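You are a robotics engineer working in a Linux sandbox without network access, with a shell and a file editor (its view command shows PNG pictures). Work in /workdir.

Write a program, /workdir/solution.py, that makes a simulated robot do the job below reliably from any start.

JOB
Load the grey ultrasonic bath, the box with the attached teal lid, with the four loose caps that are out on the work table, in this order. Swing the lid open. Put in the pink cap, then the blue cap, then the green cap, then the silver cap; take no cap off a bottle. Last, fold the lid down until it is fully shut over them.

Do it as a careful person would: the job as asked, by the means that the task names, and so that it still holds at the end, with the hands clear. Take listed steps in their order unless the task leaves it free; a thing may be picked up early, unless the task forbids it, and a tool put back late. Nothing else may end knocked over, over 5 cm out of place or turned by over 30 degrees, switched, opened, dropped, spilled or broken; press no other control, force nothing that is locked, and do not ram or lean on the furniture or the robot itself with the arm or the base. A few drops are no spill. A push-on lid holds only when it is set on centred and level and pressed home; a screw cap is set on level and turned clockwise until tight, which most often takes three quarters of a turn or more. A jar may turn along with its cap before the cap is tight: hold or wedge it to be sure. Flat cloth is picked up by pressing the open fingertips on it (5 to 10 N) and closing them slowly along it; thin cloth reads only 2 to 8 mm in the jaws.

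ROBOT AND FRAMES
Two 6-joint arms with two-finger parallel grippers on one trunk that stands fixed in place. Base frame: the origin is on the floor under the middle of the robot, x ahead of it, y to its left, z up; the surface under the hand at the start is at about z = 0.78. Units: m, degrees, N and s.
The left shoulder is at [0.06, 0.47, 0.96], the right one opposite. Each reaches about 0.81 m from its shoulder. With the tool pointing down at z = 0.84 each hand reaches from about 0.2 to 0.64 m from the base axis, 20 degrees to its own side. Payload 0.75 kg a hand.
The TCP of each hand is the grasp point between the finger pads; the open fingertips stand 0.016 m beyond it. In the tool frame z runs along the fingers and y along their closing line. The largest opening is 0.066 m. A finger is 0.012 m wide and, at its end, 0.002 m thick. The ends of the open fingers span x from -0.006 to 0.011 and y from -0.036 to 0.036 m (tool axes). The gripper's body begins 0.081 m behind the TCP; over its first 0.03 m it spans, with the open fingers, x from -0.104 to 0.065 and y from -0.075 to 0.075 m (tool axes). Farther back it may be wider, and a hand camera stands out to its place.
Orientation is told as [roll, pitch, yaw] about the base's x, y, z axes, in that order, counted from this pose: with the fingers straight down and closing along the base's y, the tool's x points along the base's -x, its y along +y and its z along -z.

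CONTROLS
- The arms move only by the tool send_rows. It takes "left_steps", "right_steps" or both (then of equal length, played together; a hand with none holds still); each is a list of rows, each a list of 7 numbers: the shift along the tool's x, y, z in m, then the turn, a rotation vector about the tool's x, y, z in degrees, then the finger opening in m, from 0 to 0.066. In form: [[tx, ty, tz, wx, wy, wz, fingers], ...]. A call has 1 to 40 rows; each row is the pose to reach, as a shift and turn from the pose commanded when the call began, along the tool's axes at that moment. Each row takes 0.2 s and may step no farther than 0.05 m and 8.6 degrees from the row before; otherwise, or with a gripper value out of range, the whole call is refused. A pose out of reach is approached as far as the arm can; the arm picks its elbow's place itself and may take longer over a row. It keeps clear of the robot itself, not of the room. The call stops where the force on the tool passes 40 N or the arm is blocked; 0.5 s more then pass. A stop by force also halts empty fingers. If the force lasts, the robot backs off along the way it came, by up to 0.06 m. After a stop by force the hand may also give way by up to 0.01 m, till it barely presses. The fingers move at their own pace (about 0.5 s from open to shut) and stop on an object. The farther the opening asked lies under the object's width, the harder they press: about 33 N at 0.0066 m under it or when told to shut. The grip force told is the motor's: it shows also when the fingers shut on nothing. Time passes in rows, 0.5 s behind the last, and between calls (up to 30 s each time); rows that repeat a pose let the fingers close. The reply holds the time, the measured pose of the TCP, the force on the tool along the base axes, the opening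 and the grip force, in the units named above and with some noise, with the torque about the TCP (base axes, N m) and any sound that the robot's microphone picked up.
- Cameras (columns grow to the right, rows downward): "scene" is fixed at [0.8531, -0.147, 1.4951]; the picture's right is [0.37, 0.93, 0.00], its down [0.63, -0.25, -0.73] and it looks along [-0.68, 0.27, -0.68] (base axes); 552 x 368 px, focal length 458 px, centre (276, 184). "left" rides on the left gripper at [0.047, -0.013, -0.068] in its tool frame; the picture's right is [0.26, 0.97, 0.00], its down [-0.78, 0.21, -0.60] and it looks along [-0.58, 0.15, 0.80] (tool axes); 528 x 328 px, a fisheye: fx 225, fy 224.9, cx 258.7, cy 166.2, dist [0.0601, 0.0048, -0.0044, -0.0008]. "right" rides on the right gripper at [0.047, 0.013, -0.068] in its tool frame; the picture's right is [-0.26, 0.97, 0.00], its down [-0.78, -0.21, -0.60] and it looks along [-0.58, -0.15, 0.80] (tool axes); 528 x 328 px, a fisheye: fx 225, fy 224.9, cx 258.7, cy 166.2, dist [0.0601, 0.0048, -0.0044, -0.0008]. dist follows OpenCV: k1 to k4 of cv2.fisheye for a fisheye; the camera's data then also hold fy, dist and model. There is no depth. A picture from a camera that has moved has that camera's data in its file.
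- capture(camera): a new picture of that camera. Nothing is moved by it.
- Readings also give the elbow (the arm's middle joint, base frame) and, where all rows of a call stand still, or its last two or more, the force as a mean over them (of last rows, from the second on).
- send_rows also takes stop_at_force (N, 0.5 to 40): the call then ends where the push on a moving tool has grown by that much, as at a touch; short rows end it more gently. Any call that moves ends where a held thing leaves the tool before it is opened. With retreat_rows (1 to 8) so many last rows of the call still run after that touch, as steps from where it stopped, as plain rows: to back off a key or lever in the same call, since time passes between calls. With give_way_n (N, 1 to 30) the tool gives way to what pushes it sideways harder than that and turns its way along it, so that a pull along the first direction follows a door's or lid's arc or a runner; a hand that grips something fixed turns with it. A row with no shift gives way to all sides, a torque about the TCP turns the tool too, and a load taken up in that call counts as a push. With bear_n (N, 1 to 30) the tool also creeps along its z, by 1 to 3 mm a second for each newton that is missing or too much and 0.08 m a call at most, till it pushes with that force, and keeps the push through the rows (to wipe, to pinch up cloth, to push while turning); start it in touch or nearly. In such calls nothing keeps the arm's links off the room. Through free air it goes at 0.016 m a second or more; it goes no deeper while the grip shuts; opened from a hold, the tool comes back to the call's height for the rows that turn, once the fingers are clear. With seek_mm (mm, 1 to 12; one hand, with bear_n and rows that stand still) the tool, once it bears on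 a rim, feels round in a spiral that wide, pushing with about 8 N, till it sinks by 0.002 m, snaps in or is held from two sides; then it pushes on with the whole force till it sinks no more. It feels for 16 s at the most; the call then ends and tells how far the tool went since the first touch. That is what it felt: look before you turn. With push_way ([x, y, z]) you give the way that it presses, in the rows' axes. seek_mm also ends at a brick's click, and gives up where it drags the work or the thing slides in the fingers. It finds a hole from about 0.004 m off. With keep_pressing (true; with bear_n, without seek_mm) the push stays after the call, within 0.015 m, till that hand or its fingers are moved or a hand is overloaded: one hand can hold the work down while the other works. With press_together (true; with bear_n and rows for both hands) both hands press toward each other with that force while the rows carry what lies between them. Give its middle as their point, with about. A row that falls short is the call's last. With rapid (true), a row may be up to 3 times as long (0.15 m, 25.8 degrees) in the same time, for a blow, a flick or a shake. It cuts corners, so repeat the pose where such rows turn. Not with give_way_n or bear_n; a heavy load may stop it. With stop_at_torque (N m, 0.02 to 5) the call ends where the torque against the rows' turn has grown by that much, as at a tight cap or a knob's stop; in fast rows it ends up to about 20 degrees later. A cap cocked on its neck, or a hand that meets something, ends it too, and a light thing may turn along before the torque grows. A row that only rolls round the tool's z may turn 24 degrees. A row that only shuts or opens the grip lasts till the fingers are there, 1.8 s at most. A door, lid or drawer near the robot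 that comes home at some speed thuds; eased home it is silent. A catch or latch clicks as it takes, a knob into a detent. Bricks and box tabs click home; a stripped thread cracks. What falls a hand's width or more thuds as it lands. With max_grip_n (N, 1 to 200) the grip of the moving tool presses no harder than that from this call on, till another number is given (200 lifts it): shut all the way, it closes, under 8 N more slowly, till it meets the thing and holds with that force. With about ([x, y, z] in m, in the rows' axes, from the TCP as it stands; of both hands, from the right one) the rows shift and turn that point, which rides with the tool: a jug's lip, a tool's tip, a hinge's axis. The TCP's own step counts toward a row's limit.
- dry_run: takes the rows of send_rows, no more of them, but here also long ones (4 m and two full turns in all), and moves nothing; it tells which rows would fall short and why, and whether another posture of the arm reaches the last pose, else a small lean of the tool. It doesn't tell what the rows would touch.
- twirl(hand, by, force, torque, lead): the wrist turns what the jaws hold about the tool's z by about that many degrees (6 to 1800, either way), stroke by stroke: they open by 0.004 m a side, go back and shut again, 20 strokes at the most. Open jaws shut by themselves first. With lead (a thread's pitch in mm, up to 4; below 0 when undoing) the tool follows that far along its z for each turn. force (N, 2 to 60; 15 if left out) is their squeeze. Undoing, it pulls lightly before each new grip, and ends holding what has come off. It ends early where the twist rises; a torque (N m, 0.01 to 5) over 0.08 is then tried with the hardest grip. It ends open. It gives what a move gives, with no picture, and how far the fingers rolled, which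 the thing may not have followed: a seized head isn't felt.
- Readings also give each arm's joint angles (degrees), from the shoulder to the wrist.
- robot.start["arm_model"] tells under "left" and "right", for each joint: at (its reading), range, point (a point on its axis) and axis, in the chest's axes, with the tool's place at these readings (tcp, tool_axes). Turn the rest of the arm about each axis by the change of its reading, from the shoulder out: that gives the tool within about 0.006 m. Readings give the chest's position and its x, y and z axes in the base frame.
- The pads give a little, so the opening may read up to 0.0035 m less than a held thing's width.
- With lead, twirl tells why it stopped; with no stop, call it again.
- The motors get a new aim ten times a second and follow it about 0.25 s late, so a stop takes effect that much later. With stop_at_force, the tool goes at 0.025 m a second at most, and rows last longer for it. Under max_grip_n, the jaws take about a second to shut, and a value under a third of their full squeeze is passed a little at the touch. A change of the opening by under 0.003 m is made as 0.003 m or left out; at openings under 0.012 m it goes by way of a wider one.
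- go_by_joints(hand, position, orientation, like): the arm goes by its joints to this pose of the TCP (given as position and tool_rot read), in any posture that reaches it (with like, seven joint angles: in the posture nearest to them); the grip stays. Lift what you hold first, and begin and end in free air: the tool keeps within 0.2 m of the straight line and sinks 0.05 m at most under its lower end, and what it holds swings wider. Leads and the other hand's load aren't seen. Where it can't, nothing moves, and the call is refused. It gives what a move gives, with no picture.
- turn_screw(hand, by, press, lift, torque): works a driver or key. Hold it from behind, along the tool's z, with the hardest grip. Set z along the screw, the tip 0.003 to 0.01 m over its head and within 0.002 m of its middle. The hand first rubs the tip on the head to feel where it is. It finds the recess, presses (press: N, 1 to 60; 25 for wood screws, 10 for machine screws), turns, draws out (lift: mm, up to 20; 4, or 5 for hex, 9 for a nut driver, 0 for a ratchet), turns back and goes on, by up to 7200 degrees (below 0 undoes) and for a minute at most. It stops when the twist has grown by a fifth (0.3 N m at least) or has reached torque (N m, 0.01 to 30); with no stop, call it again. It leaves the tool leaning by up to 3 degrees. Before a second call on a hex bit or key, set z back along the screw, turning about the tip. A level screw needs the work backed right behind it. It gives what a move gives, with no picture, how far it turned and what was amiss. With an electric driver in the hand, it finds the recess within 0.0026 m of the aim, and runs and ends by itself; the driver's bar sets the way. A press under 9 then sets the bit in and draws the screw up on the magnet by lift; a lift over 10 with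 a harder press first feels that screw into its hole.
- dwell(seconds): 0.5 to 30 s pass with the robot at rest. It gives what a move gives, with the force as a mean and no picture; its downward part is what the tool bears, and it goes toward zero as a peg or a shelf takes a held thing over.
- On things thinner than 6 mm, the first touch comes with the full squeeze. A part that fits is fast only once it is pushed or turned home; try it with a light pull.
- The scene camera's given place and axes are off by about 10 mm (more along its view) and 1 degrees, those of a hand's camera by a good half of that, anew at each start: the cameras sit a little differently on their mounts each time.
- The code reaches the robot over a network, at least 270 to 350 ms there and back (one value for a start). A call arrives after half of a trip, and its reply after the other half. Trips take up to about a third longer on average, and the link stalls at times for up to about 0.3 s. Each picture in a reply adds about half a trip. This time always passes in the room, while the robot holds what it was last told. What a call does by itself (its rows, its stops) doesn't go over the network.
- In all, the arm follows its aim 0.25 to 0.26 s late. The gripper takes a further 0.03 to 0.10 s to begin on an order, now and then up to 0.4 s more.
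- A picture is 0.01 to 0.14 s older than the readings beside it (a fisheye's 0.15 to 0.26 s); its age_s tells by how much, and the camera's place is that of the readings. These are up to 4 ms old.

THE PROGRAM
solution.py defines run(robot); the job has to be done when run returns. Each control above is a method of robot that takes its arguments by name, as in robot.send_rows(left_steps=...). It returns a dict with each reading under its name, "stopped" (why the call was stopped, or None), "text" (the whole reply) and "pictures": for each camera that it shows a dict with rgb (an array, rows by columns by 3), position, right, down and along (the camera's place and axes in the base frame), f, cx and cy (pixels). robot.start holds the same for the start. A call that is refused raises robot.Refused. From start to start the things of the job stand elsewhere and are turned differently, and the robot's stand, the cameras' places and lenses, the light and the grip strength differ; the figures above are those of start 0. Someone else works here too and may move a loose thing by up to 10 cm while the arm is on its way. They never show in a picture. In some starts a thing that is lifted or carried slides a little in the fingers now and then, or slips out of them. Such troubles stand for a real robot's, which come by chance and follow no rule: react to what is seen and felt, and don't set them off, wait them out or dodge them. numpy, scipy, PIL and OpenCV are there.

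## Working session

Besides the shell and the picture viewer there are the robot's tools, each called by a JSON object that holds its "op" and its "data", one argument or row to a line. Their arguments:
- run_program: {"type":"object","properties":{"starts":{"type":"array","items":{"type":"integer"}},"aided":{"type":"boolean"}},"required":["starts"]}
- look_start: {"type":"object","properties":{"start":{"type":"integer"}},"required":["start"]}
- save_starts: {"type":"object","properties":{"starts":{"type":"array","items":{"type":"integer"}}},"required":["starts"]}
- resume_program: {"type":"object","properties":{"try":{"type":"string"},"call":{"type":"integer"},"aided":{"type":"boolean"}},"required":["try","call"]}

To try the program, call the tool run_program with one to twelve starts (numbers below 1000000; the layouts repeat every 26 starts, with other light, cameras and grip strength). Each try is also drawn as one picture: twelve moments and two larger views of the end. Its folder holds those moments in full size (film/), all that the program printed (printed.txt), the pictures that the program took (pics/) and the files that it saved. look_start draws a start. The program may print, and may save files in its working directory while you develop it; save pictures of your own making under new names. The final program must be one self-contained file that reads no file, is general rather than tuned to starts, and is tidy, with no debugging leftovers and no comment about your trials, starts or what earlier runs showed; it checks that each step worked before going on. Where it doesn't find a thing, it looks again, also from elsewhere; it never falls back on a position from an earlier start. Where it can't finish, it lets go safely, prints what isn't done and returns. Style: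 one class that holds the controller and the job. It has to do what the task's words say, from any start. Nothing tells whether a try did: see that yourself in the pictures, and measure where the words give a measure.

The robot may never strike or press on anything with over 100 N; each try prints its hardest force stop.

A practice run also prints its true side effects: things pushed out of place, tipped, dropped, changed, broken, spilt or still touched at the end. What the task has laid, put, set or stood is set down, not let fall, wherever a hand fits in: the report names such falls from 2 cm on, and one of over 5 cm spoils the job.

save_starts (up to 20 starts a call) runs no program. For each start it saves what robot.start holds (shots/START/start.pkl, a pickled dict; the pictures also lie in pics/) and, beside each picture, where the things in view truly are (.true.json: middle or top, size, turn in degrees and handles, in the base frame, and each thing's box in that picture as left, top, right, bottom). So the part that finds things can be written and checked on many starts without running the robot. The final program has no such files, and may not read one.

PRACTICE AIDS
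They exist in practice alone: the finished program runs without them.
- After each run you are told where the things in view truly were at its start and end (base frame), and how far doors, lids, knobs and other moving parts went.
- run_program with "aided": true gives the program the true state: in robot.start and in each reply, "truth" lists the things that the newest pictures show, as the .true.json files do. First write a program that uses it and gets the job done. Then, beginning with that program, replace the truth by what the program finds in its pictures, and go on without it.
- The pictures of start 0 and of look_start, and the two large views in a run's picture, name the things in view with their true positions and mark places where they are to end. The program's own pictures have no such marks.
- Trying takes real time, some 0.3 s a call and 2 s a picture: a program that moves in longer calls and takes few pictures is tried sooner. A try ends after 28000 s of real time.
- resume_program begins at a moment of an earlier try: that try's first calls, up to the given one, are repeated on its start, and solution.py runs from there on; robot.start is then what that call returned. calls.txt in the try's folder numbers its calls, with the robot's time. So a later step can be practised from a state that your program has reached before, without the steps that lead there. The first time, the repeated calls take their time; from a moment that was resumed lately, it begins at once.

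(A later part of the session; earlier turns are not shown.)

```bash
cd /workdir && sed -n 420,800p core.py
```

```text
            view.joints = inverse(camera, tool, axes)
            view.gap = self.reading[f"{camera}_finger_gap"]
            self.mounts[camera] = view.p
        self.state[PLAY] = 0
        self.forget(PLAY, PLAY_DOUBT)
        view.smooth = cv2.GaussianBlur(lens["rgb"].astype(np.float32), (0, 0), 0.8)
        colours = log_colours(view.smooth)
        if camera not in self.white:
            self.white[camera] = self.table_colour(view, colours)
        view.kinds = classify(colours - self.white[camera], view.valid)
        view.edges = edge_directions(view.smooth)
        view.plain = cv2.erode((view.kinds["silver"] == 1).astype(np.uint8), np.ones((5, 5), np.uint8)) > 0
        return view

    def table_colour(self, view, colours):
        """How the grey table looks to this camera."""
        spots = vector(*np.meshgrid(np.arange(0.3, 0.6, 0.01), np.arange(-0.4, 0.4, 0.01)), TABLE)
        pixels = self.pixels(view, spots)
        seen = pick(colours, pixels)[pick(view.valid, pixels)]
        if len(seen) < 50:
            seen = colours[view.valid]
        seen = seen[norm(seen[:, :2]) <= max(0.2, np.percentile(norm(seen[:, :2]), 20))]
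        return np.median(seen[seen[:, 2] > np.percentile(seen[:, 2], 75) - 0.4], 0)

    def camera_pose(self, view, state):
        error = state[..., MOUNT[view.camera]]
        p = view.p + error[..., :3]
        R = turn(X, error[..., 3]) @ turn(Y, error[..., 4]) @ turn(Z, error[..., 5]) @ view.R
        if view.camera in HANDS:
            tool, axes = self.part_pose("fingers", state, view)
            return tool + apply(axes, p), axes @ R
        return p, R

    def part_pose(self, part, state, view=None):
        """The frame of the lid, of the fingers in a view, or of a cap."""
        if part == "lid":
            return lid_pose(state)
        if part == "fingers":
            joints = view.joints + state[..., OFFSETS[view.camera]] + state[..., PLAY]
            return forward(view.camera, joints)[:2]
        return self.cap_pose(part, state[..., CAP[part]], self.caps[part])

    @staticmethod
    def cap_pose(name, place, rest):
        radius, half = CAP_SIZE[name]
        height = rest.floor + (radius if rest.lying else half)
        return (vector(place[..., X], place[..., Y], height),
                turn(Z, place[..., 2]) @ turn(Y, rest.lying * np.pi / 2))

    def pixels(self, view, points):
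        p, R = self.camera_pose(view, self.state)
        return project(view.lens, (points - p) @ R)

    def part_pixels(self, view, part, state, points):
        """Pixels of points on a part, for one state or for many."""
        p, R = self.camera_pose(view, state)
        origin, axes = self.part_pose(part, state, view)
        shift = apply(back(R), origin - p)[..., None, :]
        return project(view.lens, points @ (back(axes) @ R) + shift)

    def outline(self, view, part, state):
        origin, axes = self.part_pose(part, state, view)
        eye = axes.T @ (self.camera_pose(view, state)[0] - origin)
        if part == "lid":
            return lid_outline(eye)
        if part == "fingers":
            return fingers_outline(eye, view.gap)
        points, outward = cap_outline(eye, *CAP_SIZE[part])
        return points[:24], outward[:24]

    def match(self, view, part, tries=1500):
        """Among the states that the filter allows, the one whose outline suits the picture best."""
        root = np.linalg.cholesky(self.covariance)
        if part == "lid":
            angles = np.linspace(0, 2 * np.pi, 32, endpoint=False)
            ring = vector(np.cos(angles), np.sin(angles), 0.0)
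            ring /= np.abs(ring).max(1, keepdims=True)
            layers = [(LID_CENTRE + ring * (LID_HALF - depth), LID_CENTRE + ring * (LID_HALF + depth))
                      for depth in (0.004, 0.012, 0.03)]
        else:
            points, outward = self.outline(view, part, self.state)
            layers = [(points - depth * outward, points + depth * outward) for depth in (0.001, 0.002)]
        inner, outer = (np.vstack(side) for side in zip(*layers))

        def cost(draws):
            states = self.state + draws @ root.T
            inside, outside = (pick(view.kinds[part], self.part_pixels(view, part, states, points))
                               for points in (inner, outer))
            misses = 0.5 * (inside == -1) + 0.5 * (outside == 1) - (inside == 1) * (outside == -1)
            return misses.mean(1) + 0.001 * dot(draws, draws)

        draws = self.rng.normal(size=(tries, len(self.state))) * self.rng.uniform(0, 1.5, (tries, 1))
        return self.state + root @ evolve(self.rng, cost, draws, 0.5, rounds=9)[0]

    def fuse(self, view, part, state, reaches, least, surprise):
        """Fit a part's outline to the picture's edges, beginning at this state. The filter takes
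        the fit if at least that share of the outline is met and it isn't too surprising."""
        prior = np.linalg.inv(self.covariance)
        nudges = np.vstack([np.zeros(len(state)), 1e-6 * np.eye(len(state))])
        for reach in reaches:
            points, outward = self.outline(view, part, state)
            pixels = self.part_pixels(view, part, state, points)
            normals = unit(self.part_pixels(view, part, state, points + 1e-4 * outward) - pixels)
            offsets, found = find_edges(view, part, pixels, normals, reach)
            if found.sum() < 6:
                return False
            edges = (pixels + offsets[:, None] * normals)[found]
            for _ in range(3):
                errors = dot(self.part_pixels(view, part, state + nudges, points[found]) - edges,
                             normals[found])
                slopes = (errors[1:] - errors[0]) / 1e-6
                weights = 1 / (1 + (3 * errors[0] / reach) ** 2)
                information = prior + (slopes * weights) @ slopes.T
                pull = prior @ (self.state - state) - slopes @ (weights * errors[0])
                state = state + np.linalg.solve(information, pull)
        met = (np.abs(errors[0]) < 1.2).sum() / len(points)
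        change = state - self.state
        self.note = (part, round(float(met), 2), round(float(change @ prior @ change), 1))
        if met < least or change @ prior @ change > surprise:
            return False
        if part == "lid" and (self.lid_misfit(view, state) > 0.2 or self.grazes(view, state)):
            return False
        covariance = np.linalg.inv(information)
        self.state, self.covariance = state, (covariance + covariance.T) / 2
        return True

    def lid_misfit(self, view, state):
        """The share of the lid's face where the picture clearly shows something else."""
        grid = vector(*np.meshgrid(np.linspace(-0.9, 0.9, 12), np.linspace(-0.9, 0.9, 8)), 0.0)
        face = LID_CENTRE + LID_HALF * grid.reshape(-1, 3)
        origin, axes = lid_pose(state)
        face = face[self.in_sight(self.camera_pose(view, state)[0], origin + face @ axes.T, state, False)]
        return (pick(view.kinds["lid"], self.part_pixels(view, "lid", state, face)) == -1).sum() / 96

    def grazes(self, view, state):
        return lid_slant(state, self.camera_pose(view, state)[0]) < 0.33

    def see_lid(self, view):
        """Update the bath and its lid from a view; if they aren't where they were, search anew."""
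        reaches = (8, 5, 3, 2)
        if not self.bath_known:
            state = self.face_handle(view, self.match(view, "lid", 6000))
            self.bath_known = self.fuse(view, "lid", state, reaches, 0.45, 50)
            return self.bath_known
        if self.fuse(view, "lid", self.match(view, "lid"), reaches, 0.2, 50):
            return True
        if view.camera in HANDS and (self.grazes(view, self.state) or self.lid_misfit(view, self.state) < 0.3):
            return False
        covariance, place = self.covariance.copy(), self.state[BATH].copy()
        for doubt in (LID_MOVED_DOUBT, BATH_MOVED_DOUBT, np.maximum(LID_MOVED_DOUBT, BATH_MOVED_DOUBT)):
            self.forget(BATH_AND_LID, doubt)
            if self.fuse(view, "lid", self.match(view, "lid", 6000), reaches, 0.5, 25):
                self.move_load(place)
                return True
        self.covariance = covariance
        return False

    def move_load(self, place):
        """The caps in the tank have come along with the bath from this place."""
        swing = turn(Z, self.state[2] - place[2])[:2, :2]
        for name, cap in self.caps.items():
            if cap.floor == TANK_FLOOR:
                self.state[CAP[name]][:2] = self.state[:2] + swing @ (self.state[CAP[name]][:2] - place[:2])
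                self.forget(CAP[name], CAP_DOUBT)

    def face_handle(self, view, state):
        """The shut lid looks alike after half a turn: take the heading where its dark bar is."""
        states = np.array([state, state])
        states[:, 2] = (state[2] + np.array([0, np.pi]) + np.pi) % (2 * np.pi) - np.pi
        bar = BAR + vector(np.linspace(-0.8, 0.8, 9) * BAR_HALF, 0, 0)
        darkest = cv2.erode(view.smooth[..., 1], np.ones((7, 7), np.uint8))
        return states[pick(darkest, self.part_pixels(view, "lid", states, bar)).mean(1).argmin()]

    def in_sight(self, eye, points, state=None, with_lid=True):
        """Whether the lines from the eye to the points pass the bath's walls and its lid."""
        state = self.state if state is None else state
        origin, bath = vector(state[X], state[Y], 0.0), turn(Z, state[2])
        a, b = np.broadcast_arrays((eye - origin) @ bath, (points - origin) @ bath)
        with np.errstate(divide="ignore", invalid="ignore"):
            corner = np.r_[BODY_HALF + 0.002, RIM - 0.002]
            low, high = (-corner - a) / (b - a), (corner + [0, 0.012, 0] - a) / (b - a)
            enter, leave = np.minimum(low, high).max(-1), np.maximum(low, high).min(-1)
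            clear = (enter > leave) | (enter > 1) | (leave < 0)
            at_rim = a + (b - a) * high[..., 2:]
            clear |= ((np.abs(at_rim[..., :2]) < TANK_HALF) & (np.abs(b[..., :2]) < TANK_HALF)).all(-1)
            if with_lid:
                a, b = ((v - HINGE) @ turn(X, -state[LID]) - LID_CENTRE for v in (a, b))
                crossing = a + (b - a) * a[..., 2:] / (a - b)[..., 2:]
                clear &= (a[..., Z] * b[..., Z] > 0) | (np.abs(crossing) > LID_HALF).any(-1)
        return clear

    def spot_cap(self, view, name, rest, area):
        """The place in an area where a cap that rests like this suits the picture best; its score."""
        eye, axes = self.camera_pose(view, self.state)
        kind = view.kinds[name]

        def cost(places):
            centre, R = self.cap_pose(name, places, rest)
            points, outward = cap_outline(apply(back(R), eye - centre), *CAP_SIZE[name])
            rim, beyond, core = (project(view.lens, (centre[:, None] + local @ back(R) - eye) @ axes)
                                 for local in (points, points + 0.004 * outward, 0.55 * points))
            nx, ny = np.moveaxis(unit(beyond - rim), -1, 0)
            edge = dot(pick(view.edges, rim), vector(nx * nx - ny * ny, 2 * nx * ny))
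            filled = (pick(kind, core) == 1).mean(1)
            if name == "silver":
                edge = np.where(pick(view.plain, rim) & pick(view.plain, beyond), edge, 0.1)
                sides = np.sort(vector(*(side.mean(1) for side in np.split(edge, [8, 16, 20, 24], 1))))
                return -(sides @ [0.25, 0.25, 0.2, 0.15, 0.15]) * np.minimum(1.15 * filled, 1) ** 2
            return -(0.8 * edge.mean(1) + 0.2) * filled + 0.3 * (pick(kind, beyond[:, :24]) == 1).mean(1)

        count = max(int(np.prod(area[1] - area[0]) / 0.0012 ** 2), 5000)
        places = self.rng.uniform([*area[0], 0], [*area[1], np.pi], (count, 3))
        centres = self.cap_pose(name, places, rest)[0]
        pixels = self.pixels(view, centres)
        keep = pick(kind, pixels) == 1
        places, centres, pixels = places[keep], centres[keep], pixels[keep]
        keep = self.in_sight(eye, centres)
        keep &= (self.from_bath(centres) == 0) == (rest.floor == TANK_FLOOR)
        if name == "silver":
            keep &= norm(centres - eye) < 0.45
            for other in self.other_caps(name, rest.floor):
                keep &= norm(centres - other) > (0.035 if rest.floor == TABLE else 0.016)
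        if not keep.any():
            return None, 0.0
        size = view.lens["f"] * CAP_SIZE[name][1] / np.median(norm(centres - eye))
        edges = view.edges * (view.plain if name == "silver" else kind == 1)[..., None]
        curved = (cv2.GaussianBlur(norm(edges), (0, 0), size)
                  - norm(cv2.GaussianBlur(edges, (0, 0), size)))
        places = places[keep][np.argsort(-pick(curved, pixels[keep]))[:15000]]
        place, worst = evolve(self.rng, cost, places, np.array([0.002, 0.002, 0.4]), 5, 150)
        return place, -worst

    def from_bath(self, points):
        """The distance of points from the bath's footprint; zero over it."""
        local = (points[..., :2] - self.state[:2]) @ turn(Z, self.state[2])[:2, :2]
        return norm(np.maximum(np.abs(local) - BODY_HALF, 0))

    def see_cap(self, view, name):
        """Update a cap from a view: near its place if that is known, else wherever it may be."""
        cap, where = self.caps[name], CAP[name]
        if cap.known:
            areas = {cap.floor: self.state[where][:2] + [[-0.025], [0.025]]}
        else:
            areas = {TABLE: WORK_AREA}
            if name in self.over_tank:
                areas[TANK_FLOOR] = self.state[:2] + [[-0.08], [0.08]]
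        eye, options = self.camera_pose(view, self.state)[0], []
        for floor, area in areas.items():
            for lying in (False, True):
                rest = SimpleNamespace(known=True, lying=lying, floor=floor)
                place, score = self.spot_cap(view, name, rest, area)
                if place is not None:
                    change = place - self.state[where]
                    familiar = (rest == cap and norm(change[:2]) < 0.004
                                and not (lying and abs(np.sin(change[2])) > 0.25))
                    far = norm(eye - vector(*place[:2], floor)) > 0.25
                    score -= lying * (0.15 if far and name == "silver" else 0.05)
                    liking = 0.1 * familiar - 0.15 * (lying and name not in self.touched)
                    options.append((score + liking, score, place, rest))
        if not options:
            return False
        place, rest = max(options, key=lambda option: option[0])[2:]
        score = max(option[1] for option in options if norm((option[2] - place)[:2]) < 0.02)
        self.score = score
        if score < (0.5 if name != "silver" else 0.32 if cap.known else 0.48):
            return False
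        state = self.state.copy()
        place[2] -= np.pi * np.round((place[2] - state[where][2]) / np.pi)
        state[where] = place if rest.lying else [*place[:2], state[where][2]]
        self.caps[name] = rest
        if cap == rest:
            self.covariance[where, where] += np.diag([0.0004, 0.0004, 0.05]) ** 2
            if self.fuse(view, name, state, (3, 2), 0.4, 14):
                return True
        self.state = state
        self.forget(where, CAP_DOUBT)
        self.fuse(view, name, state, (3, 2), 0.4, 14)
        return True

    def trace_cord(self, view):
        """Note where thin dark things, such as the bath's cord, lie on the table."""
        green = view.smooth[..., 1]
        around = cv2.morphologyEx(green, cv2.MORPH_CLOSE, np.ones((17, 17), np.uint8))
        pixels = self.pixels(view, TABLE_GRID)
        shown = pick(view.valid & (around > 50), pixels)
        shown &= self.in_sight(self.camera_pose(view, self.state)[0], TABLE_GRID)
        self.cord[shown] = pick(green < 0.4 * around, pixels)[shown]
        self.cord_distance = distance_transform_edt(~self.cord, GRID_STEP)

    def from_cord(self, points):
        return pick(self.cord_distance, (points[..., :2] - WORK_AREA[0]) / GRID_STEP)

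    def cap_centre(self, name):
        return self.part_pose(name, self.state)[0]

    def other_caps(self, name, floor):
        return [self.cap_centre(other) for other, cap in self.caps.items()
                if cap.known and cap.floor == floor and other != name]

    def capture(self, camera):
        return self.prepare(camera, self.robot.capture(camera=camera)["pictures"][camera])

    def look(self, camera, sought=()):
        """Take a picture and update the bath, the caps of known place and the sought ones."""
        view = self.capture(camera)
        self.seen = set()
        if self.see_lid(view):
            self.seen, self.lid_gone = {"lid"}, False
        elif not self.grazes(view, self.state) and self.lid_misfit(view, self.state) > 0.45:
            self.lid_gone = True
        for name, cap in self.caps.items():
            if self.bath_known and (cap.known or name in sought) and self.see_cap(view, name):
                self.seen.add(name)
        self.trace_cord(view)
        return self.seen

    # ------------------------------------------------------------------------ planning

    def clearances(self, hand, q, gap, skip=(), lid=None):
        """The arm's least distance from each thing in the room, for poses q and lid angles."""
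        p, R, elbow = forward(hand, q)
        centres, radii = hand_spheres(hand, gap)
        if self.held or "load" in skip:
            centres, radii = np.vstack([centres, CAP_GRIP]), np.r_[radii, 0.0125]
        wrist = (p - WRIST * R[..., Z])[..., None, :]
        forearm = wrist + np.linspace(0.15, 0.9, 5)[:, None] * (elbow[..., None, :] - wrist)
        points = np.concatenate([p[..., None, :] + centres @ back(R), forearm], -2)
        radii = np.r_[radii, np.full(5, 0.035)].astype(np.float32)
        tips = (norm(points - p[..., None, :]).reshape(-1, len(radii))[0] < 0.06).astype(np.float32)
        room = list(np.moveaxis(points, -1, 0).astype(np.float32))
        local = (points - vector(*self.state[:2], 0.0)) @ turn(Z, self.state[2])
        x, y, z = bath = list(np.moveaxis(local, -1, 0).astype(np.float32))
        lid = np.array(self.state[LID] if lid is None else lid, np.float32)[..., None]
        dy, dz = y - float(HINGE[Y]), z - RIM
        on_lid = [x, dy * np.cos(lid) - dz * np.sin(lid), dy * np.sin(lid) + dz * np.cos(lid)]

        tank = box_distance([x, y], (0, 0), TANK_HALF - TANK_CORNER) - TANK_CORNER
        body = box_distance(bath, (0, 0.001, 0), (*(BODY_HALF + 0.001), RIM))
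        post = [np.abs(x)] + on_lid[1:]
        things = {
            "table": z - TABLE + tips * ("floor" in skip),
            "clutter": box_distance(room, (1.17, 0, 0), (0.5, 1, 1.015)),
            "robot": box_distance(room, (0, 0, 0), (0.2, 1, 0.9)),
            "walls": np.maximum(body, -tank),
            "button": box_distance(bath, (0.042, -0.06, 0.836), (0.012, 0.008, 0.012)),
            "hinges": box_distance(bath, HINGE + [0, 0.002, -0.004], (0.062, 0.008, 0.01)),
            "lid": box_distance(on_lid, LID_CENTRE, LID_HALF),
            "posts": box_distance(post, (BAR_HALF, BAR[Y], 0.017), (BAR_RADIUS, BAR_RADIUS, 0.012)),
            "bar": box_distance(on_lid, BAR, (BAR_HALF, BAR_RADIUS, BAR_RADIUS)) + tips * ("bar" in skip)}
        for name, cap in self.caps.items():
            if cap.known and name not in skip:
                cx, cy, cz = self.cap_centre(name).tolist()
                radius, half = CAP_SIZE[name]
                across = np.hypot(room[X] - cx, room[Y] - cy)
                size = (half, radius) if cap.lying else (radius, half)
                things[name] = box_distance([across, z], (0, cz), size) + 0.006 * (cap.floor > TABLE)
        if self.stance[OTHER[hand]] is not None and "other hand" not in skip:
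            tool, axes, _ = forward(OTHER[hand], self.stance[OTHER[hand]])
            things["other hand"] = np.minimum.reduce([
                box_distance(np.moveaxis(((points - tool) @ axes).astype(np.float32), -1, 0), *box)
                for box in HAND_BOXES])
        return np.stack([(distance - radii).min(-1) for distance in things.values()], -1)

    def move_cost(self, hand, q, gap, lid=None, skip=(), wanted=0.014):
        """How near the joints' limits and the things about each of these joint paths comes."""
        lid = np.broadcast_to(self.state[LID] if lid is None else lid, q.shape[:2])
        read = q - self.state[OFFSETS[hand]]
        excess = np.maximum(LOWEST - read, read - HIGHEST).max(1)
        jumps = (np.abs(np.diff(q, axis=1)) > 60 * DEG).any((1, 2))
        cost = (np.maximum(excess / (5 * DEG) + 1.5, 0) ** 2).sum(1)
        cost += (np.maximum(46 * DEG - read[..., 2].min(1), 0) / (8 * DEG)) ** 2
        cost += UNSAFE * ((excess > 0).any(1) + jumps)
        near = np.nonzero((excess < 3 * DEG).all(1))[0]
        cost += 10 * UNSAFE
        for some in np.array_split(near, len(near) // 100 + 1):
            if len(some):
                free = self.clearances(hand, q[some], gap, skip, lid[some]).min(1)
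                cost[some] += ((np.maximum(wanted - free, 0) * 3.5 / wanted) ** 2).sum(1)
                cost[some] += UNSAFE * ((free < 0.002).any(1) - 10)
        return cost
```

```bash
cd /workdir && sed -n 800,1160p core.py
```

```text
    def search(self, hand, shape, ranges, gap, skip=(), wanted=0.014, tries=2500):
        """The best move of a kind. shape turns rows of parameters into the tool's positions and
        orientations along the move, the lid's angles with them and a cost of its own."""
        low, high = np.array(ranges, float).T

        def cost(rows):
            p, R, lid, extra = shape(rows)
            return self.move_cost(hand, inverse(hand, p, R), gap, lid, skip, wanted) + extra

        move = SimpleNamespace(hand=hand, shape=shape, weigh=cost, bounds=(low, high), gap=gap)
        results = []
        while len(results) < 4 and all(worst > 10 for _, worst in results):
            population = self.rng.uniform(low, high, (tries, len(low)))
            results.append(evolve(self.rng, cost, population, 0.25 * (high - low), 10, 160, move.bounds))
        self.improve(move, np.array([choice for choice, _ in results]), 0.01, 2)
        return move

    def improve(self, move, population, spread, rounds):
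        low, high = move.bounds
        move.choice, move.cost = evolve(self.rng, move.weigh, population, spread * (high - low),
                                        rounds, 160, move.bounds)
        p, R = move.shape(move.choice[None])[:2]
        move.path = inverse(move.hand, p[0], R[0])

    def refresh(self, move):
        """Fit a move to the newest estimate; whether it is still safe."""
        self.improve(move, move.choice[None], 0.0, 0)
        if move.cost >= UNSAFE:
            self.improve(move, move.choice[None], 0.03, 4)
        return move.cost < UNSAFE

    def plan_view(self, hand, targets, distance, tried, squareness):
        """A pose whose camera looks at these points from about so far, above the fingertips, and
        which is unlike the tried ones. Several points span a face, which is seen squarely."""
        sight = np.array([-np.sin(18 * DEG), 0, np.cos(18 * DEG)])
        now = self.true_joints(hand)

        def shape(rows):
            R = aimed(*rows.T[:3])
            eye = targets.mean(0) - rows[:, 3:] * (R @ sight)
            p = eye - R @ self.mounts[hand]
            q = inverse(hand, p, R)
            extra = 30 * (1 - self.in_sight(eye[:, None], targets).mean(1))
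            extra += ((rows[:, 3] - distance) / 0.03) ** 2 + 0.3 * norm(q - now)
            if len(targets) > 1:
                face = unit(np.cross(targets[1] - targets[0], targets[2] - targets[0]))
                extra += 150 * np.maximum(squareness - np.abs(R @ sight @ face), 0) ** 2
            for posture in tried:
                extra += 8 * np.exp(-(norm((q - posture) * [2, 2, 1.5, 1, 1, 0.6]) / (75 * DEG)) ** 2)
            return p[:, None], R[:, None], None, extra

        ranges = [(-np.pi, np.pi), (-60 * DEG, 60 * DEG), (-55 * DEG, 55 * DEG),
                  (distance - 0.04, distance + 0.1)]
        return self.search(hand, shape, ranges, WIDE_OPEN, ("other hand",), wanted=0.06)

    def plan_leg(self, hand, hold, end):
        """Pinch the lid by its bar or its edge, swing it to an angle and back away from it.
        The tool may roll round the bar and lean about its closing line on the way."""
        point, reach, rolls = LID_HOLDS[hold]
        along = np.r_[0, 0, np.linspace(0, 1, 9), 1, 1]
        backing = np.r_[0.055, 0.025, np.zeros(9), 0.025, 0.055][:, None]

        def shape(rows):
            flip, slide, roll, last_roll, lean, last_lean = rows.T[:, :, None]
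            lid = self.state[LID] + along * (end - self.state[LID])
            origin, axes = lid_pose(vector(*self.state[BATH], lid))
            R = (axes @ turn(X, -roll - along * (last_roll - roll))
                 @ turn(Y, lean + along * (last_lean - lean)) @ turn(Z, np.pi * flip.round()) @ DOWN)
            p = origin + apply(axes, point + vector(slide, 0, 0)) - R @ LID_GRIP - backing * R[..., Z]
            extra = (last_roll - roll) ** 2 + ((last_lean - lean) / (25 * DEG)) ** 2
            if hold == "bar":
                extra += (slide / reach) ** 2 + (lean ** 2 + last_lean ** 2) / (35 * DEG) ** 2
            else:
                extra += ((np.abs(slide) - reach) / 0.025) ** 2 + (lean ** 2 + last_lean ** 2) / 2
            return p, R, lid, extra[:, 0]

        ranges = [(0, 1), (-reach, reach), rolls, rolls] + 2 * [(-90 * DEG, 90 * DEG)]
        move = self.search(hand, shape, ranges, LID_GAP, (hold,), tries=6000)
        move.hold, move.end = hold, end
        return move

    def plan_swing(self, end):
        """The legs that bring the lid to an angle: one hand's, or, where the raised bar is out of
        reach, a leg at the bar and one at the edge, with a handover between them."""
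        start = self.state[LID]
        holds = list(LID_HOLDS) if min(start, end) > LID_STAYS else ["bar"]
        options = [[self.plan_leg(hand, hold, end)] for hand in HANDS for hold in holds]
        if min(legs[0].cost for legs in options) > HANDOVER_COST and abs(end - start) > 70 * DEG:
            first, second = ("bar", "edge") if end > start else ("edge", "bar")
            for middle in HANDOVER_ANGLES:
                for hand in HANDS:
                    leg = self.plan_leg(hand, first, middle)
                    self.state[LID], self.stance[hand] = middle, leg.path[-3]
                    options.append([leg, self.plan_leg(OTHER[hand], second, end)])
                    self.state[LID], self.stance[hand] = start, None
        costs = [sum(leg.cost for leg in legs) if len(legs) == 1
                 else max(leg.cost for leg in legs) + HANDOVER_COST for legs in options]
        self.note = [([(l.hand, l.hold, round(l.end / DEG), round(l.cost, 1), l.choice[1].round(3), (l.choice[2:] / DEG).round()) for l in legs]) for legs, c in zip(options, costs) if c < 60]
        if min(costs) >= UNSAFE:
            raise RuntimeError("no safe way to swing the lid")
        return options[np.argmin(costs)]

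    def plan_pick(self, hand, name, best_lean=0.0):
        """Come down on a cap, if possible with the lean at which it is to be set down."""
        backing = np.array([0.07, 0.045, 0.02, 0.0])[:, None]
        gap = 2 * CAP_SIZE[name][0] + 0.018

        def shape(rows):
            heading, lean, side, upward = rows.T
            centre, axes = self.part_pose(name, self.state)
            if self.caps[name].lying:
                along = self.state[CAP[name]][2]
                heading = along + np.pi * ((heading - along) / np.pi).round()
            R = aimed(heading, lean, side)
            grip = centre + [0, 0, 0.001 if self.caps[name].lying else 0.0055]
            away = unit(vector(0, 0, upward) - (1 - upward[:, None]) * R[..., Z])
            p = (grip - R @ CAP_GRIP)[:, None] + backing * away[:, None]
            extra = (side / (5 * DEG)) ** 2 + (lean / (45 * DEG)) ** 2 + upward ** 2
            for across in (-0.45 * gap, 0.45 * gap):
                extra += 3 * np.exp(-(self.from_cord(grip + across * R[..., Y]) / 0.008) ** 2)
            if not self.caps[name].lying:
                extra += ((lean - best_lean) / (15 * DEG)) ** 2
            for failed in self.failed_picks:
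                extra += 6 * np.exp(2 * ((R * failed).sum((1, 2)) - 3))
            farther_out = inverse(hand, p[:, :1] + [[0.04], [0.08]] * away[:, None], R[:, None])
            room = self.clearances(hand, farther_out, gap).min((1, 2))
            extra += (np.maximum(0.035 - room, 0) / 0.008) ** 2
            return p, R[:, None], None, extra

        ranges = [(-np.pi, np.pi), (-55 * DEG, 55 * DEG), (-15 * DEG, 15 * DEG), (0, 1)]
        return self.search(hand, shape, ranges, gap, (name, "floor"), wanted=0.018)

    def plan_put(self, hand, name, hold=None, taker=None):
        """Set a cap down in the tank, or on the table for a taker. hold is its centre and axis in
        the tool; without it, the cap is taken to be upright in the fingers however they lean."""
        floor = TABLE if taker else TANK_FLOOR
        radius, half = CAP_SIZE[name]
        rising = np.array([0.105, 0.08, 0.06, 0.04, 0.02, 0.0])[:, None]
        others = self.other_caps(name, floor)

        def shape(rows):
            x, y, height, heading, lean, side, upward = rows.T
            R = aimed(heading, lean, side)
            if hold is None:
                offset, upright = R @ CAP_GRIP - [0, 0, 0.0055], np.cos(side)
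            else:
                offset, upright = R @ hold[0], np.minimum(np.abs((R @ hold[1])[:, Z]), 1)
            centre = vector(x, y, floor + height + half * upright + radius * np.sqrt(1 - upright ** 2))
            extra = (height / 0.005) ** 2 + (np.maximum(height - 0.012, 0) / 0.001) ** 2
            if not self.caps[name].lying:
                extra += np.minimum(np.arccos(upright) / (12 * DEG), 4) ** 2
            if floor == TANK_FLOOR:
                extra += 2 * np.exp(-(x / 0.022) ** 2) + 1.5 * np.exp(-(y / 0.012) ** 2)
                centre = centre @ turn(Z, self.state[2]).T + vector(*self.state[:2], 0.0)
            else:
                stretch = norm((centre - SHOULDER[taker])[:, :2])
                extra += (np.maximum(stretch - 0.54, 0) / 0.02) ** 2
                extra += 20 * np.exp(-(self.from_cord(centre) / 0.025) ** 2)
                extra += 20 * np.exp(-(self.from_bath(centre) / 0.04) ** 2)
            for other in others:
                apart = norm((centre - other)[:, :2])
                extra += 4 * np.exp(-(apart / (0.03 if floor == TANK_FLOOR else 0.06)) ** 2)
                extra += (np.maximum(0.029 - apart, 0) / 0.0015) ** 2
            away = vector(0, 0, upward) - (1 - upward[:, None]) * R[..., Z]
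            p = (centre - offset)[:, None] + rising * (away / away[:, 2:])[:, None]
            tips = p[:, -1, Z] + (R @ [PAD_X, 0, 0.016])[:, Z] - floor
            return p, R[:, None], None, extra + UNSAFE * (tips < 0.004)

        area = [(-0.052, 0.052), (-0.022, 0.022)] if floor == TANK_FLOOR else [(0.29, 0.55), (-0.25, 0.25)]
        ranges = area + [(0.001, 0.018), (-np.pi, np.pi), (-55 * DEG, 55 * DEG), (-35 * DEG, 35 * DEG), (0, 1)]
        move = self.search(hand, shape, ranges, 2 * radius + 0.007, (name, "floor", "load"), tries=8000)
        move.floor, move.taker = floor, taker
        return move

    def hold_of(self, name, q, hand):
        """A cap's centre and axis in the tool once the fingers have shut on it at these joints."""
        p, R, _ = forward(hand, q)
        centre, axes = self.part_pose(name, self.state)
        return (centre - p) @ R * [1, 0, 1], unit(axes[:, Z] @ R * [1, 0, 1])

    def plan_carry(self, hand, name, taker=None):
        """One hand's pick of a cap and its put, matched to each other."""
        put = self.plan_put(hand, name, taker=taker)
        take = self.plan_pick(hand, name, put.choice[4])
        ease = put.cost
        if max(take.cost, put.cost) < UNSAFE:
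            put = self.plan_put(hand, name, self.hold_of(name, take.path[-1], hand), taker)
        return SimpleNamespace(take=take, put=put, ease=ease, cost=take.cost + put.cost)

    def plan_transfer(self, name, may_relay):
        """How to pick a cap and where to put it: into the tank, or, if no hand can do both well,
        on the table for the hand that reaches best into the tank."""
        options = [self.plan_carry(hand, name) for hand in HANDS]
        giver = min(options, key=lambda option: option.take.cost).take.hand
        best = min(options, key=lambda option: option.ease)
        if may_relay and all(option.cost > best.ease + RELAY_COST for option in options):
            relay = self.plan_carry(giver, name, best.put.hand)
            place = self.state[CAP[name]].copy()
            self.state[CAP[name]][:2] = relay.put.choice[:2]
            relay.cost += self.plan_carry(best.put.hand, name).cost + RELAY_COST - relay.put.cost / 2
            self.state[CAP[name]] = place
            options.append(relay)
        options = [option for option in options if max(option.take.cost, option.put.cost) < UNSAFE]
        return min(options, key=lambda option: option.cost, default=None)

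    def plan_route(self, hand, goal):
        """Joint angles that lead through free air from where the arm is to the goal, with the
        elbow bent and a load kept low."""
        start = self.true_joints(hand)
        times = 1.5 - 1.5 * np.cos(np.linspace(0, np.pi, 40))
        blend = np.maximum(1 - np.abs(times[:, None] - np.arange(4)), 0)

        def corners(rows):
            return np.linspace(start, goal, 4) + np.pad(rows.reshape(-1, 2, 6), ((0, 0), (1, 1), (0, 0)))

        def cost(rows):
            path = blend @ corners(rows)
            p, R, _ = forward(hand, path)
            steps = norm(np.diff(p, axis=1)) + 0.1 * norm(np.diff(R, axis=1)).max(-1)
            free = self.clearances(hand, path, max(self.gap[hand], 0.02))
            at_ends = free[0, [0, -1]].min(0)
            swept = (free[:, 1:] + free[:, :-1] - steps[..., None]).min(1) / 2
            grazing = np.maximum(np.minimum(at_ends - 0.005, 0.004) - swept, 0).sum(1)
            closing_in = np.maximum(np.minimum(at_ends, 0.03) - free.min(1), 0) / 0.006
            crowding = np.maximum(0.04 - free[:, 1:], 0) / 0.01
            read = corners(rows)[:, 1:3] - self.state[OFFSETS[hand]]
            beyond = np.maximum(np.maximum(LOWEST - read, read - HIGHEST), 0).sum((1, 2))
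            stretch = (np.maximum(50 * DEG - read[..., 2], 0) / (8 * DEG)) ** 2
            height = np.maximum(p[..., Z].max(1) - max(0.99, *p[0, [0, -1], Z]), 0) / 0.05
            return (dot(closing_in, closing_in) + 10 * dot(dot(crowding, crowding), steps) + norm(rows)
                    + stretch.mean(1) + (1 if self.held else 0.2) * height
                    + 1000 * (beyond + grazing) + UNSAFE * (grazing > 0))

        straight = np.zeros((1, 12))
        if cost(straight)[0] < 1.5:
            return goal[None]
        spread = np.tile([10, 14, 14, 20, 15, 30], 2) * DEG
        for tries in (100, 300, 600):
            detours = self.rng.normal(size=(tries, 12)) * spread * self.rng.uniform(0, 1.5, (tries, 1))
            best, worst = evolve(self.rng, cost, np.vstack([straight, detours]), spread / 2, 6, tries // 2)
            if worst < tries / 10:
                break
        if worst >= UNSAFE:
            raise RuntimeError(f"no free way for the {hand} arm")
        return corners(best[None])[0, 1:]

    # ------------------------------------------------------------------------ moving

    def read_joints(self, hand):
        return inverse(hand, *self.tool_reading(hand))

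    def true_joints(self, hand):
        return self.read_joints(hand) + self.state[OFFSETS[hand]]

    def opening(self, hand):
        return self.reading[f"{hand}_finger_gap"]

    def drive(self, hand, path, pace, settle):
        """Send the rows for a path of true joint angles; whether they ran to their end. Each joint
        is led by the lag that friction gives it in its direction. What lag remains is learnt."""
        start = self.read_joints(hand)
        goals = paced(hand, np.vstack([start, path - self.state[OFFSETS[hand]]]), pace)
        lags = [start - self.command[hand]]
        for goal, step in zip(goals[1:], np.diff(goals, axis=0)):
            bounds = joint_lags(hand, goal) + self.extra_lag[hand]
            lags.append(np.clip(lags[-1] - 25 * step, *bounds))
        commands = subdivide(hand, goals - lags, 0.045, 8.2 * DEG)[1:]
        commands = np.vstack([commands] + settle * [commands[-1]])
        for part in np.array_split(commands, len(commands) // 40 + 1):
            origin, axes, _ = forward(hand, self.command[hand])
            p, R, _ = forward(hand, part)
            turns = Rotation.from_matrix(axes.T @ R).as_rotvec(degrees=True)
            rows = np.c_[(p - origin) @ axes, turns, np.full(len(p), self.gap[hand])]
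            self.reading = self.robot.send_rows(**{f"{hand}_steps": rows.tolist()})
            self.stance[hand] = self.true_joints(hand)
            if self.reading["stopped"]:
                self.command[hand] = self.read_joints(hand)
                self.adrift.add(hand)
                return False
            self.command[hand] = part[-1]
        lag = self.read_joints(hand) - commands[-1]
        surplus = ((bounds == lags[-1]) | [lag < bounds[0], lag > bounds[1]]) * (lag - bounds)
        if hand in self.adrift:
            self.command[hand] = self.command[hand] + 0.8 * surplus.sum(0)
        elif settle > 1:
            self.extra_lag[hand] = np.clip(self.extra_lag[hand] + 0.7 * surplus, -DEG, DEG)
        return True

    def follow(self, hand, path, pace=1.0, settle=1):
        """Go along a path; whether the arm got there. The friction of a nearly straight arm can set
        off the force stop; it then goes on more slowly. Any other force may have moved the bath."""
        for _ in range(3):
            path = subdivide(hand, np.vstack([self.true_joints(hand), path]), 0.01, 2 * DEG)[1:]
            if self.drive(hand, path, pace, settle):
                return True
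            if "force" not in self.reading["stopped"]:
                break
            if self.read_joints(hand)[2] > 45 * DEG:
                self.lid_gone = True
                break
            nearest = norm(path - self.true_joints(hand)).argmin()
            path, pace = path[min(nearest + 1, len(path) - 1):], min(0.6 * pace, 0.3)
        return False

    def reach(self, hand, path, tolerance=0.0015):
        """Follow a short path slowly, then correct till the tool is at its end."""
        arrived = self.follow(hand, path, 0.4, settle=3)
        for slack in (0, 0, 0.001, 0.002, 0.004):
            now = self.true_joints(hand)
            if not arrived or self.miss(hand, path[-1]) < tolerance + slack:
                break
            goal = np.where(np.abs(path[-1:] - now) > 0.08 * DEG, path[-1:], now)
            arrived = self.follow(hand, goal, settle=3)
        return arrived and self.miss(hand, path[-1]) < tolerance + 0.005

    def miss(self, hand, q):
        return norm(forward(hand, self.true_joints(hand))[0] - forward(hand, q)[0])

    def grip(self, hand, gap, force=CAP_FORCE):
        """Move the fingers alone; gives the opening at which they come to rest."""
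        self.gap[hand] = gap
        rows = [[0, 0, 0, 0, 0, 0, gap]] * 2
        self.reading = self.robot.send_rows(**{f"{hand}_steps": rows}, max_grip_n=force)
        return self.opening(hand)

    def open_up(self, hand):
        """Free the camera's view by opening the fingers wide, if there is room for that."""
        room = self.clearances(hand, self.true_joints(hand), WIDE_OPEN).min()
        if self.gap[hand] < WIDE_OPEN and room > 0.012:
            self.grip(hand, WIDE_OPEN)

    def travel(self, hand, goal):
        return self.follow(hand, self.plan_route(hand, goal), 0.7 if self.held else 1.0)

    def park(self, hand):
        """Bring a hand to its place aside; there its commanded pose is known again after a stop."""
        joints = inverse(hand, PARKING[hand], DOWN)
        if self.stance[hand] is not None:
            for _ in range(3):
                if self.travel(hand, joints + self.state[OFFSETS[hand]]):
                    break
            else:
                raise RuntimeError(f"the {hand} arm is held up")
        if hand in self.adrift:
            self.reading = self.robot.go_by_joints(hand=hand, position=PARKING[hand].tolist(),
                                                   orientation=[0, 0, 0])
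            self.command[hand] = joints
            self.adrift.discard(hand)
        self.stance[hand] = None

    def park_both(self):
        for hand in HANDS:
            self.park(hand)

    def call_up(self, hand):
        """Make ready for this hand to work alone."""
        self.park(OTHER[hand])
        if hand in self.adrift:
            self.park(hand)
```

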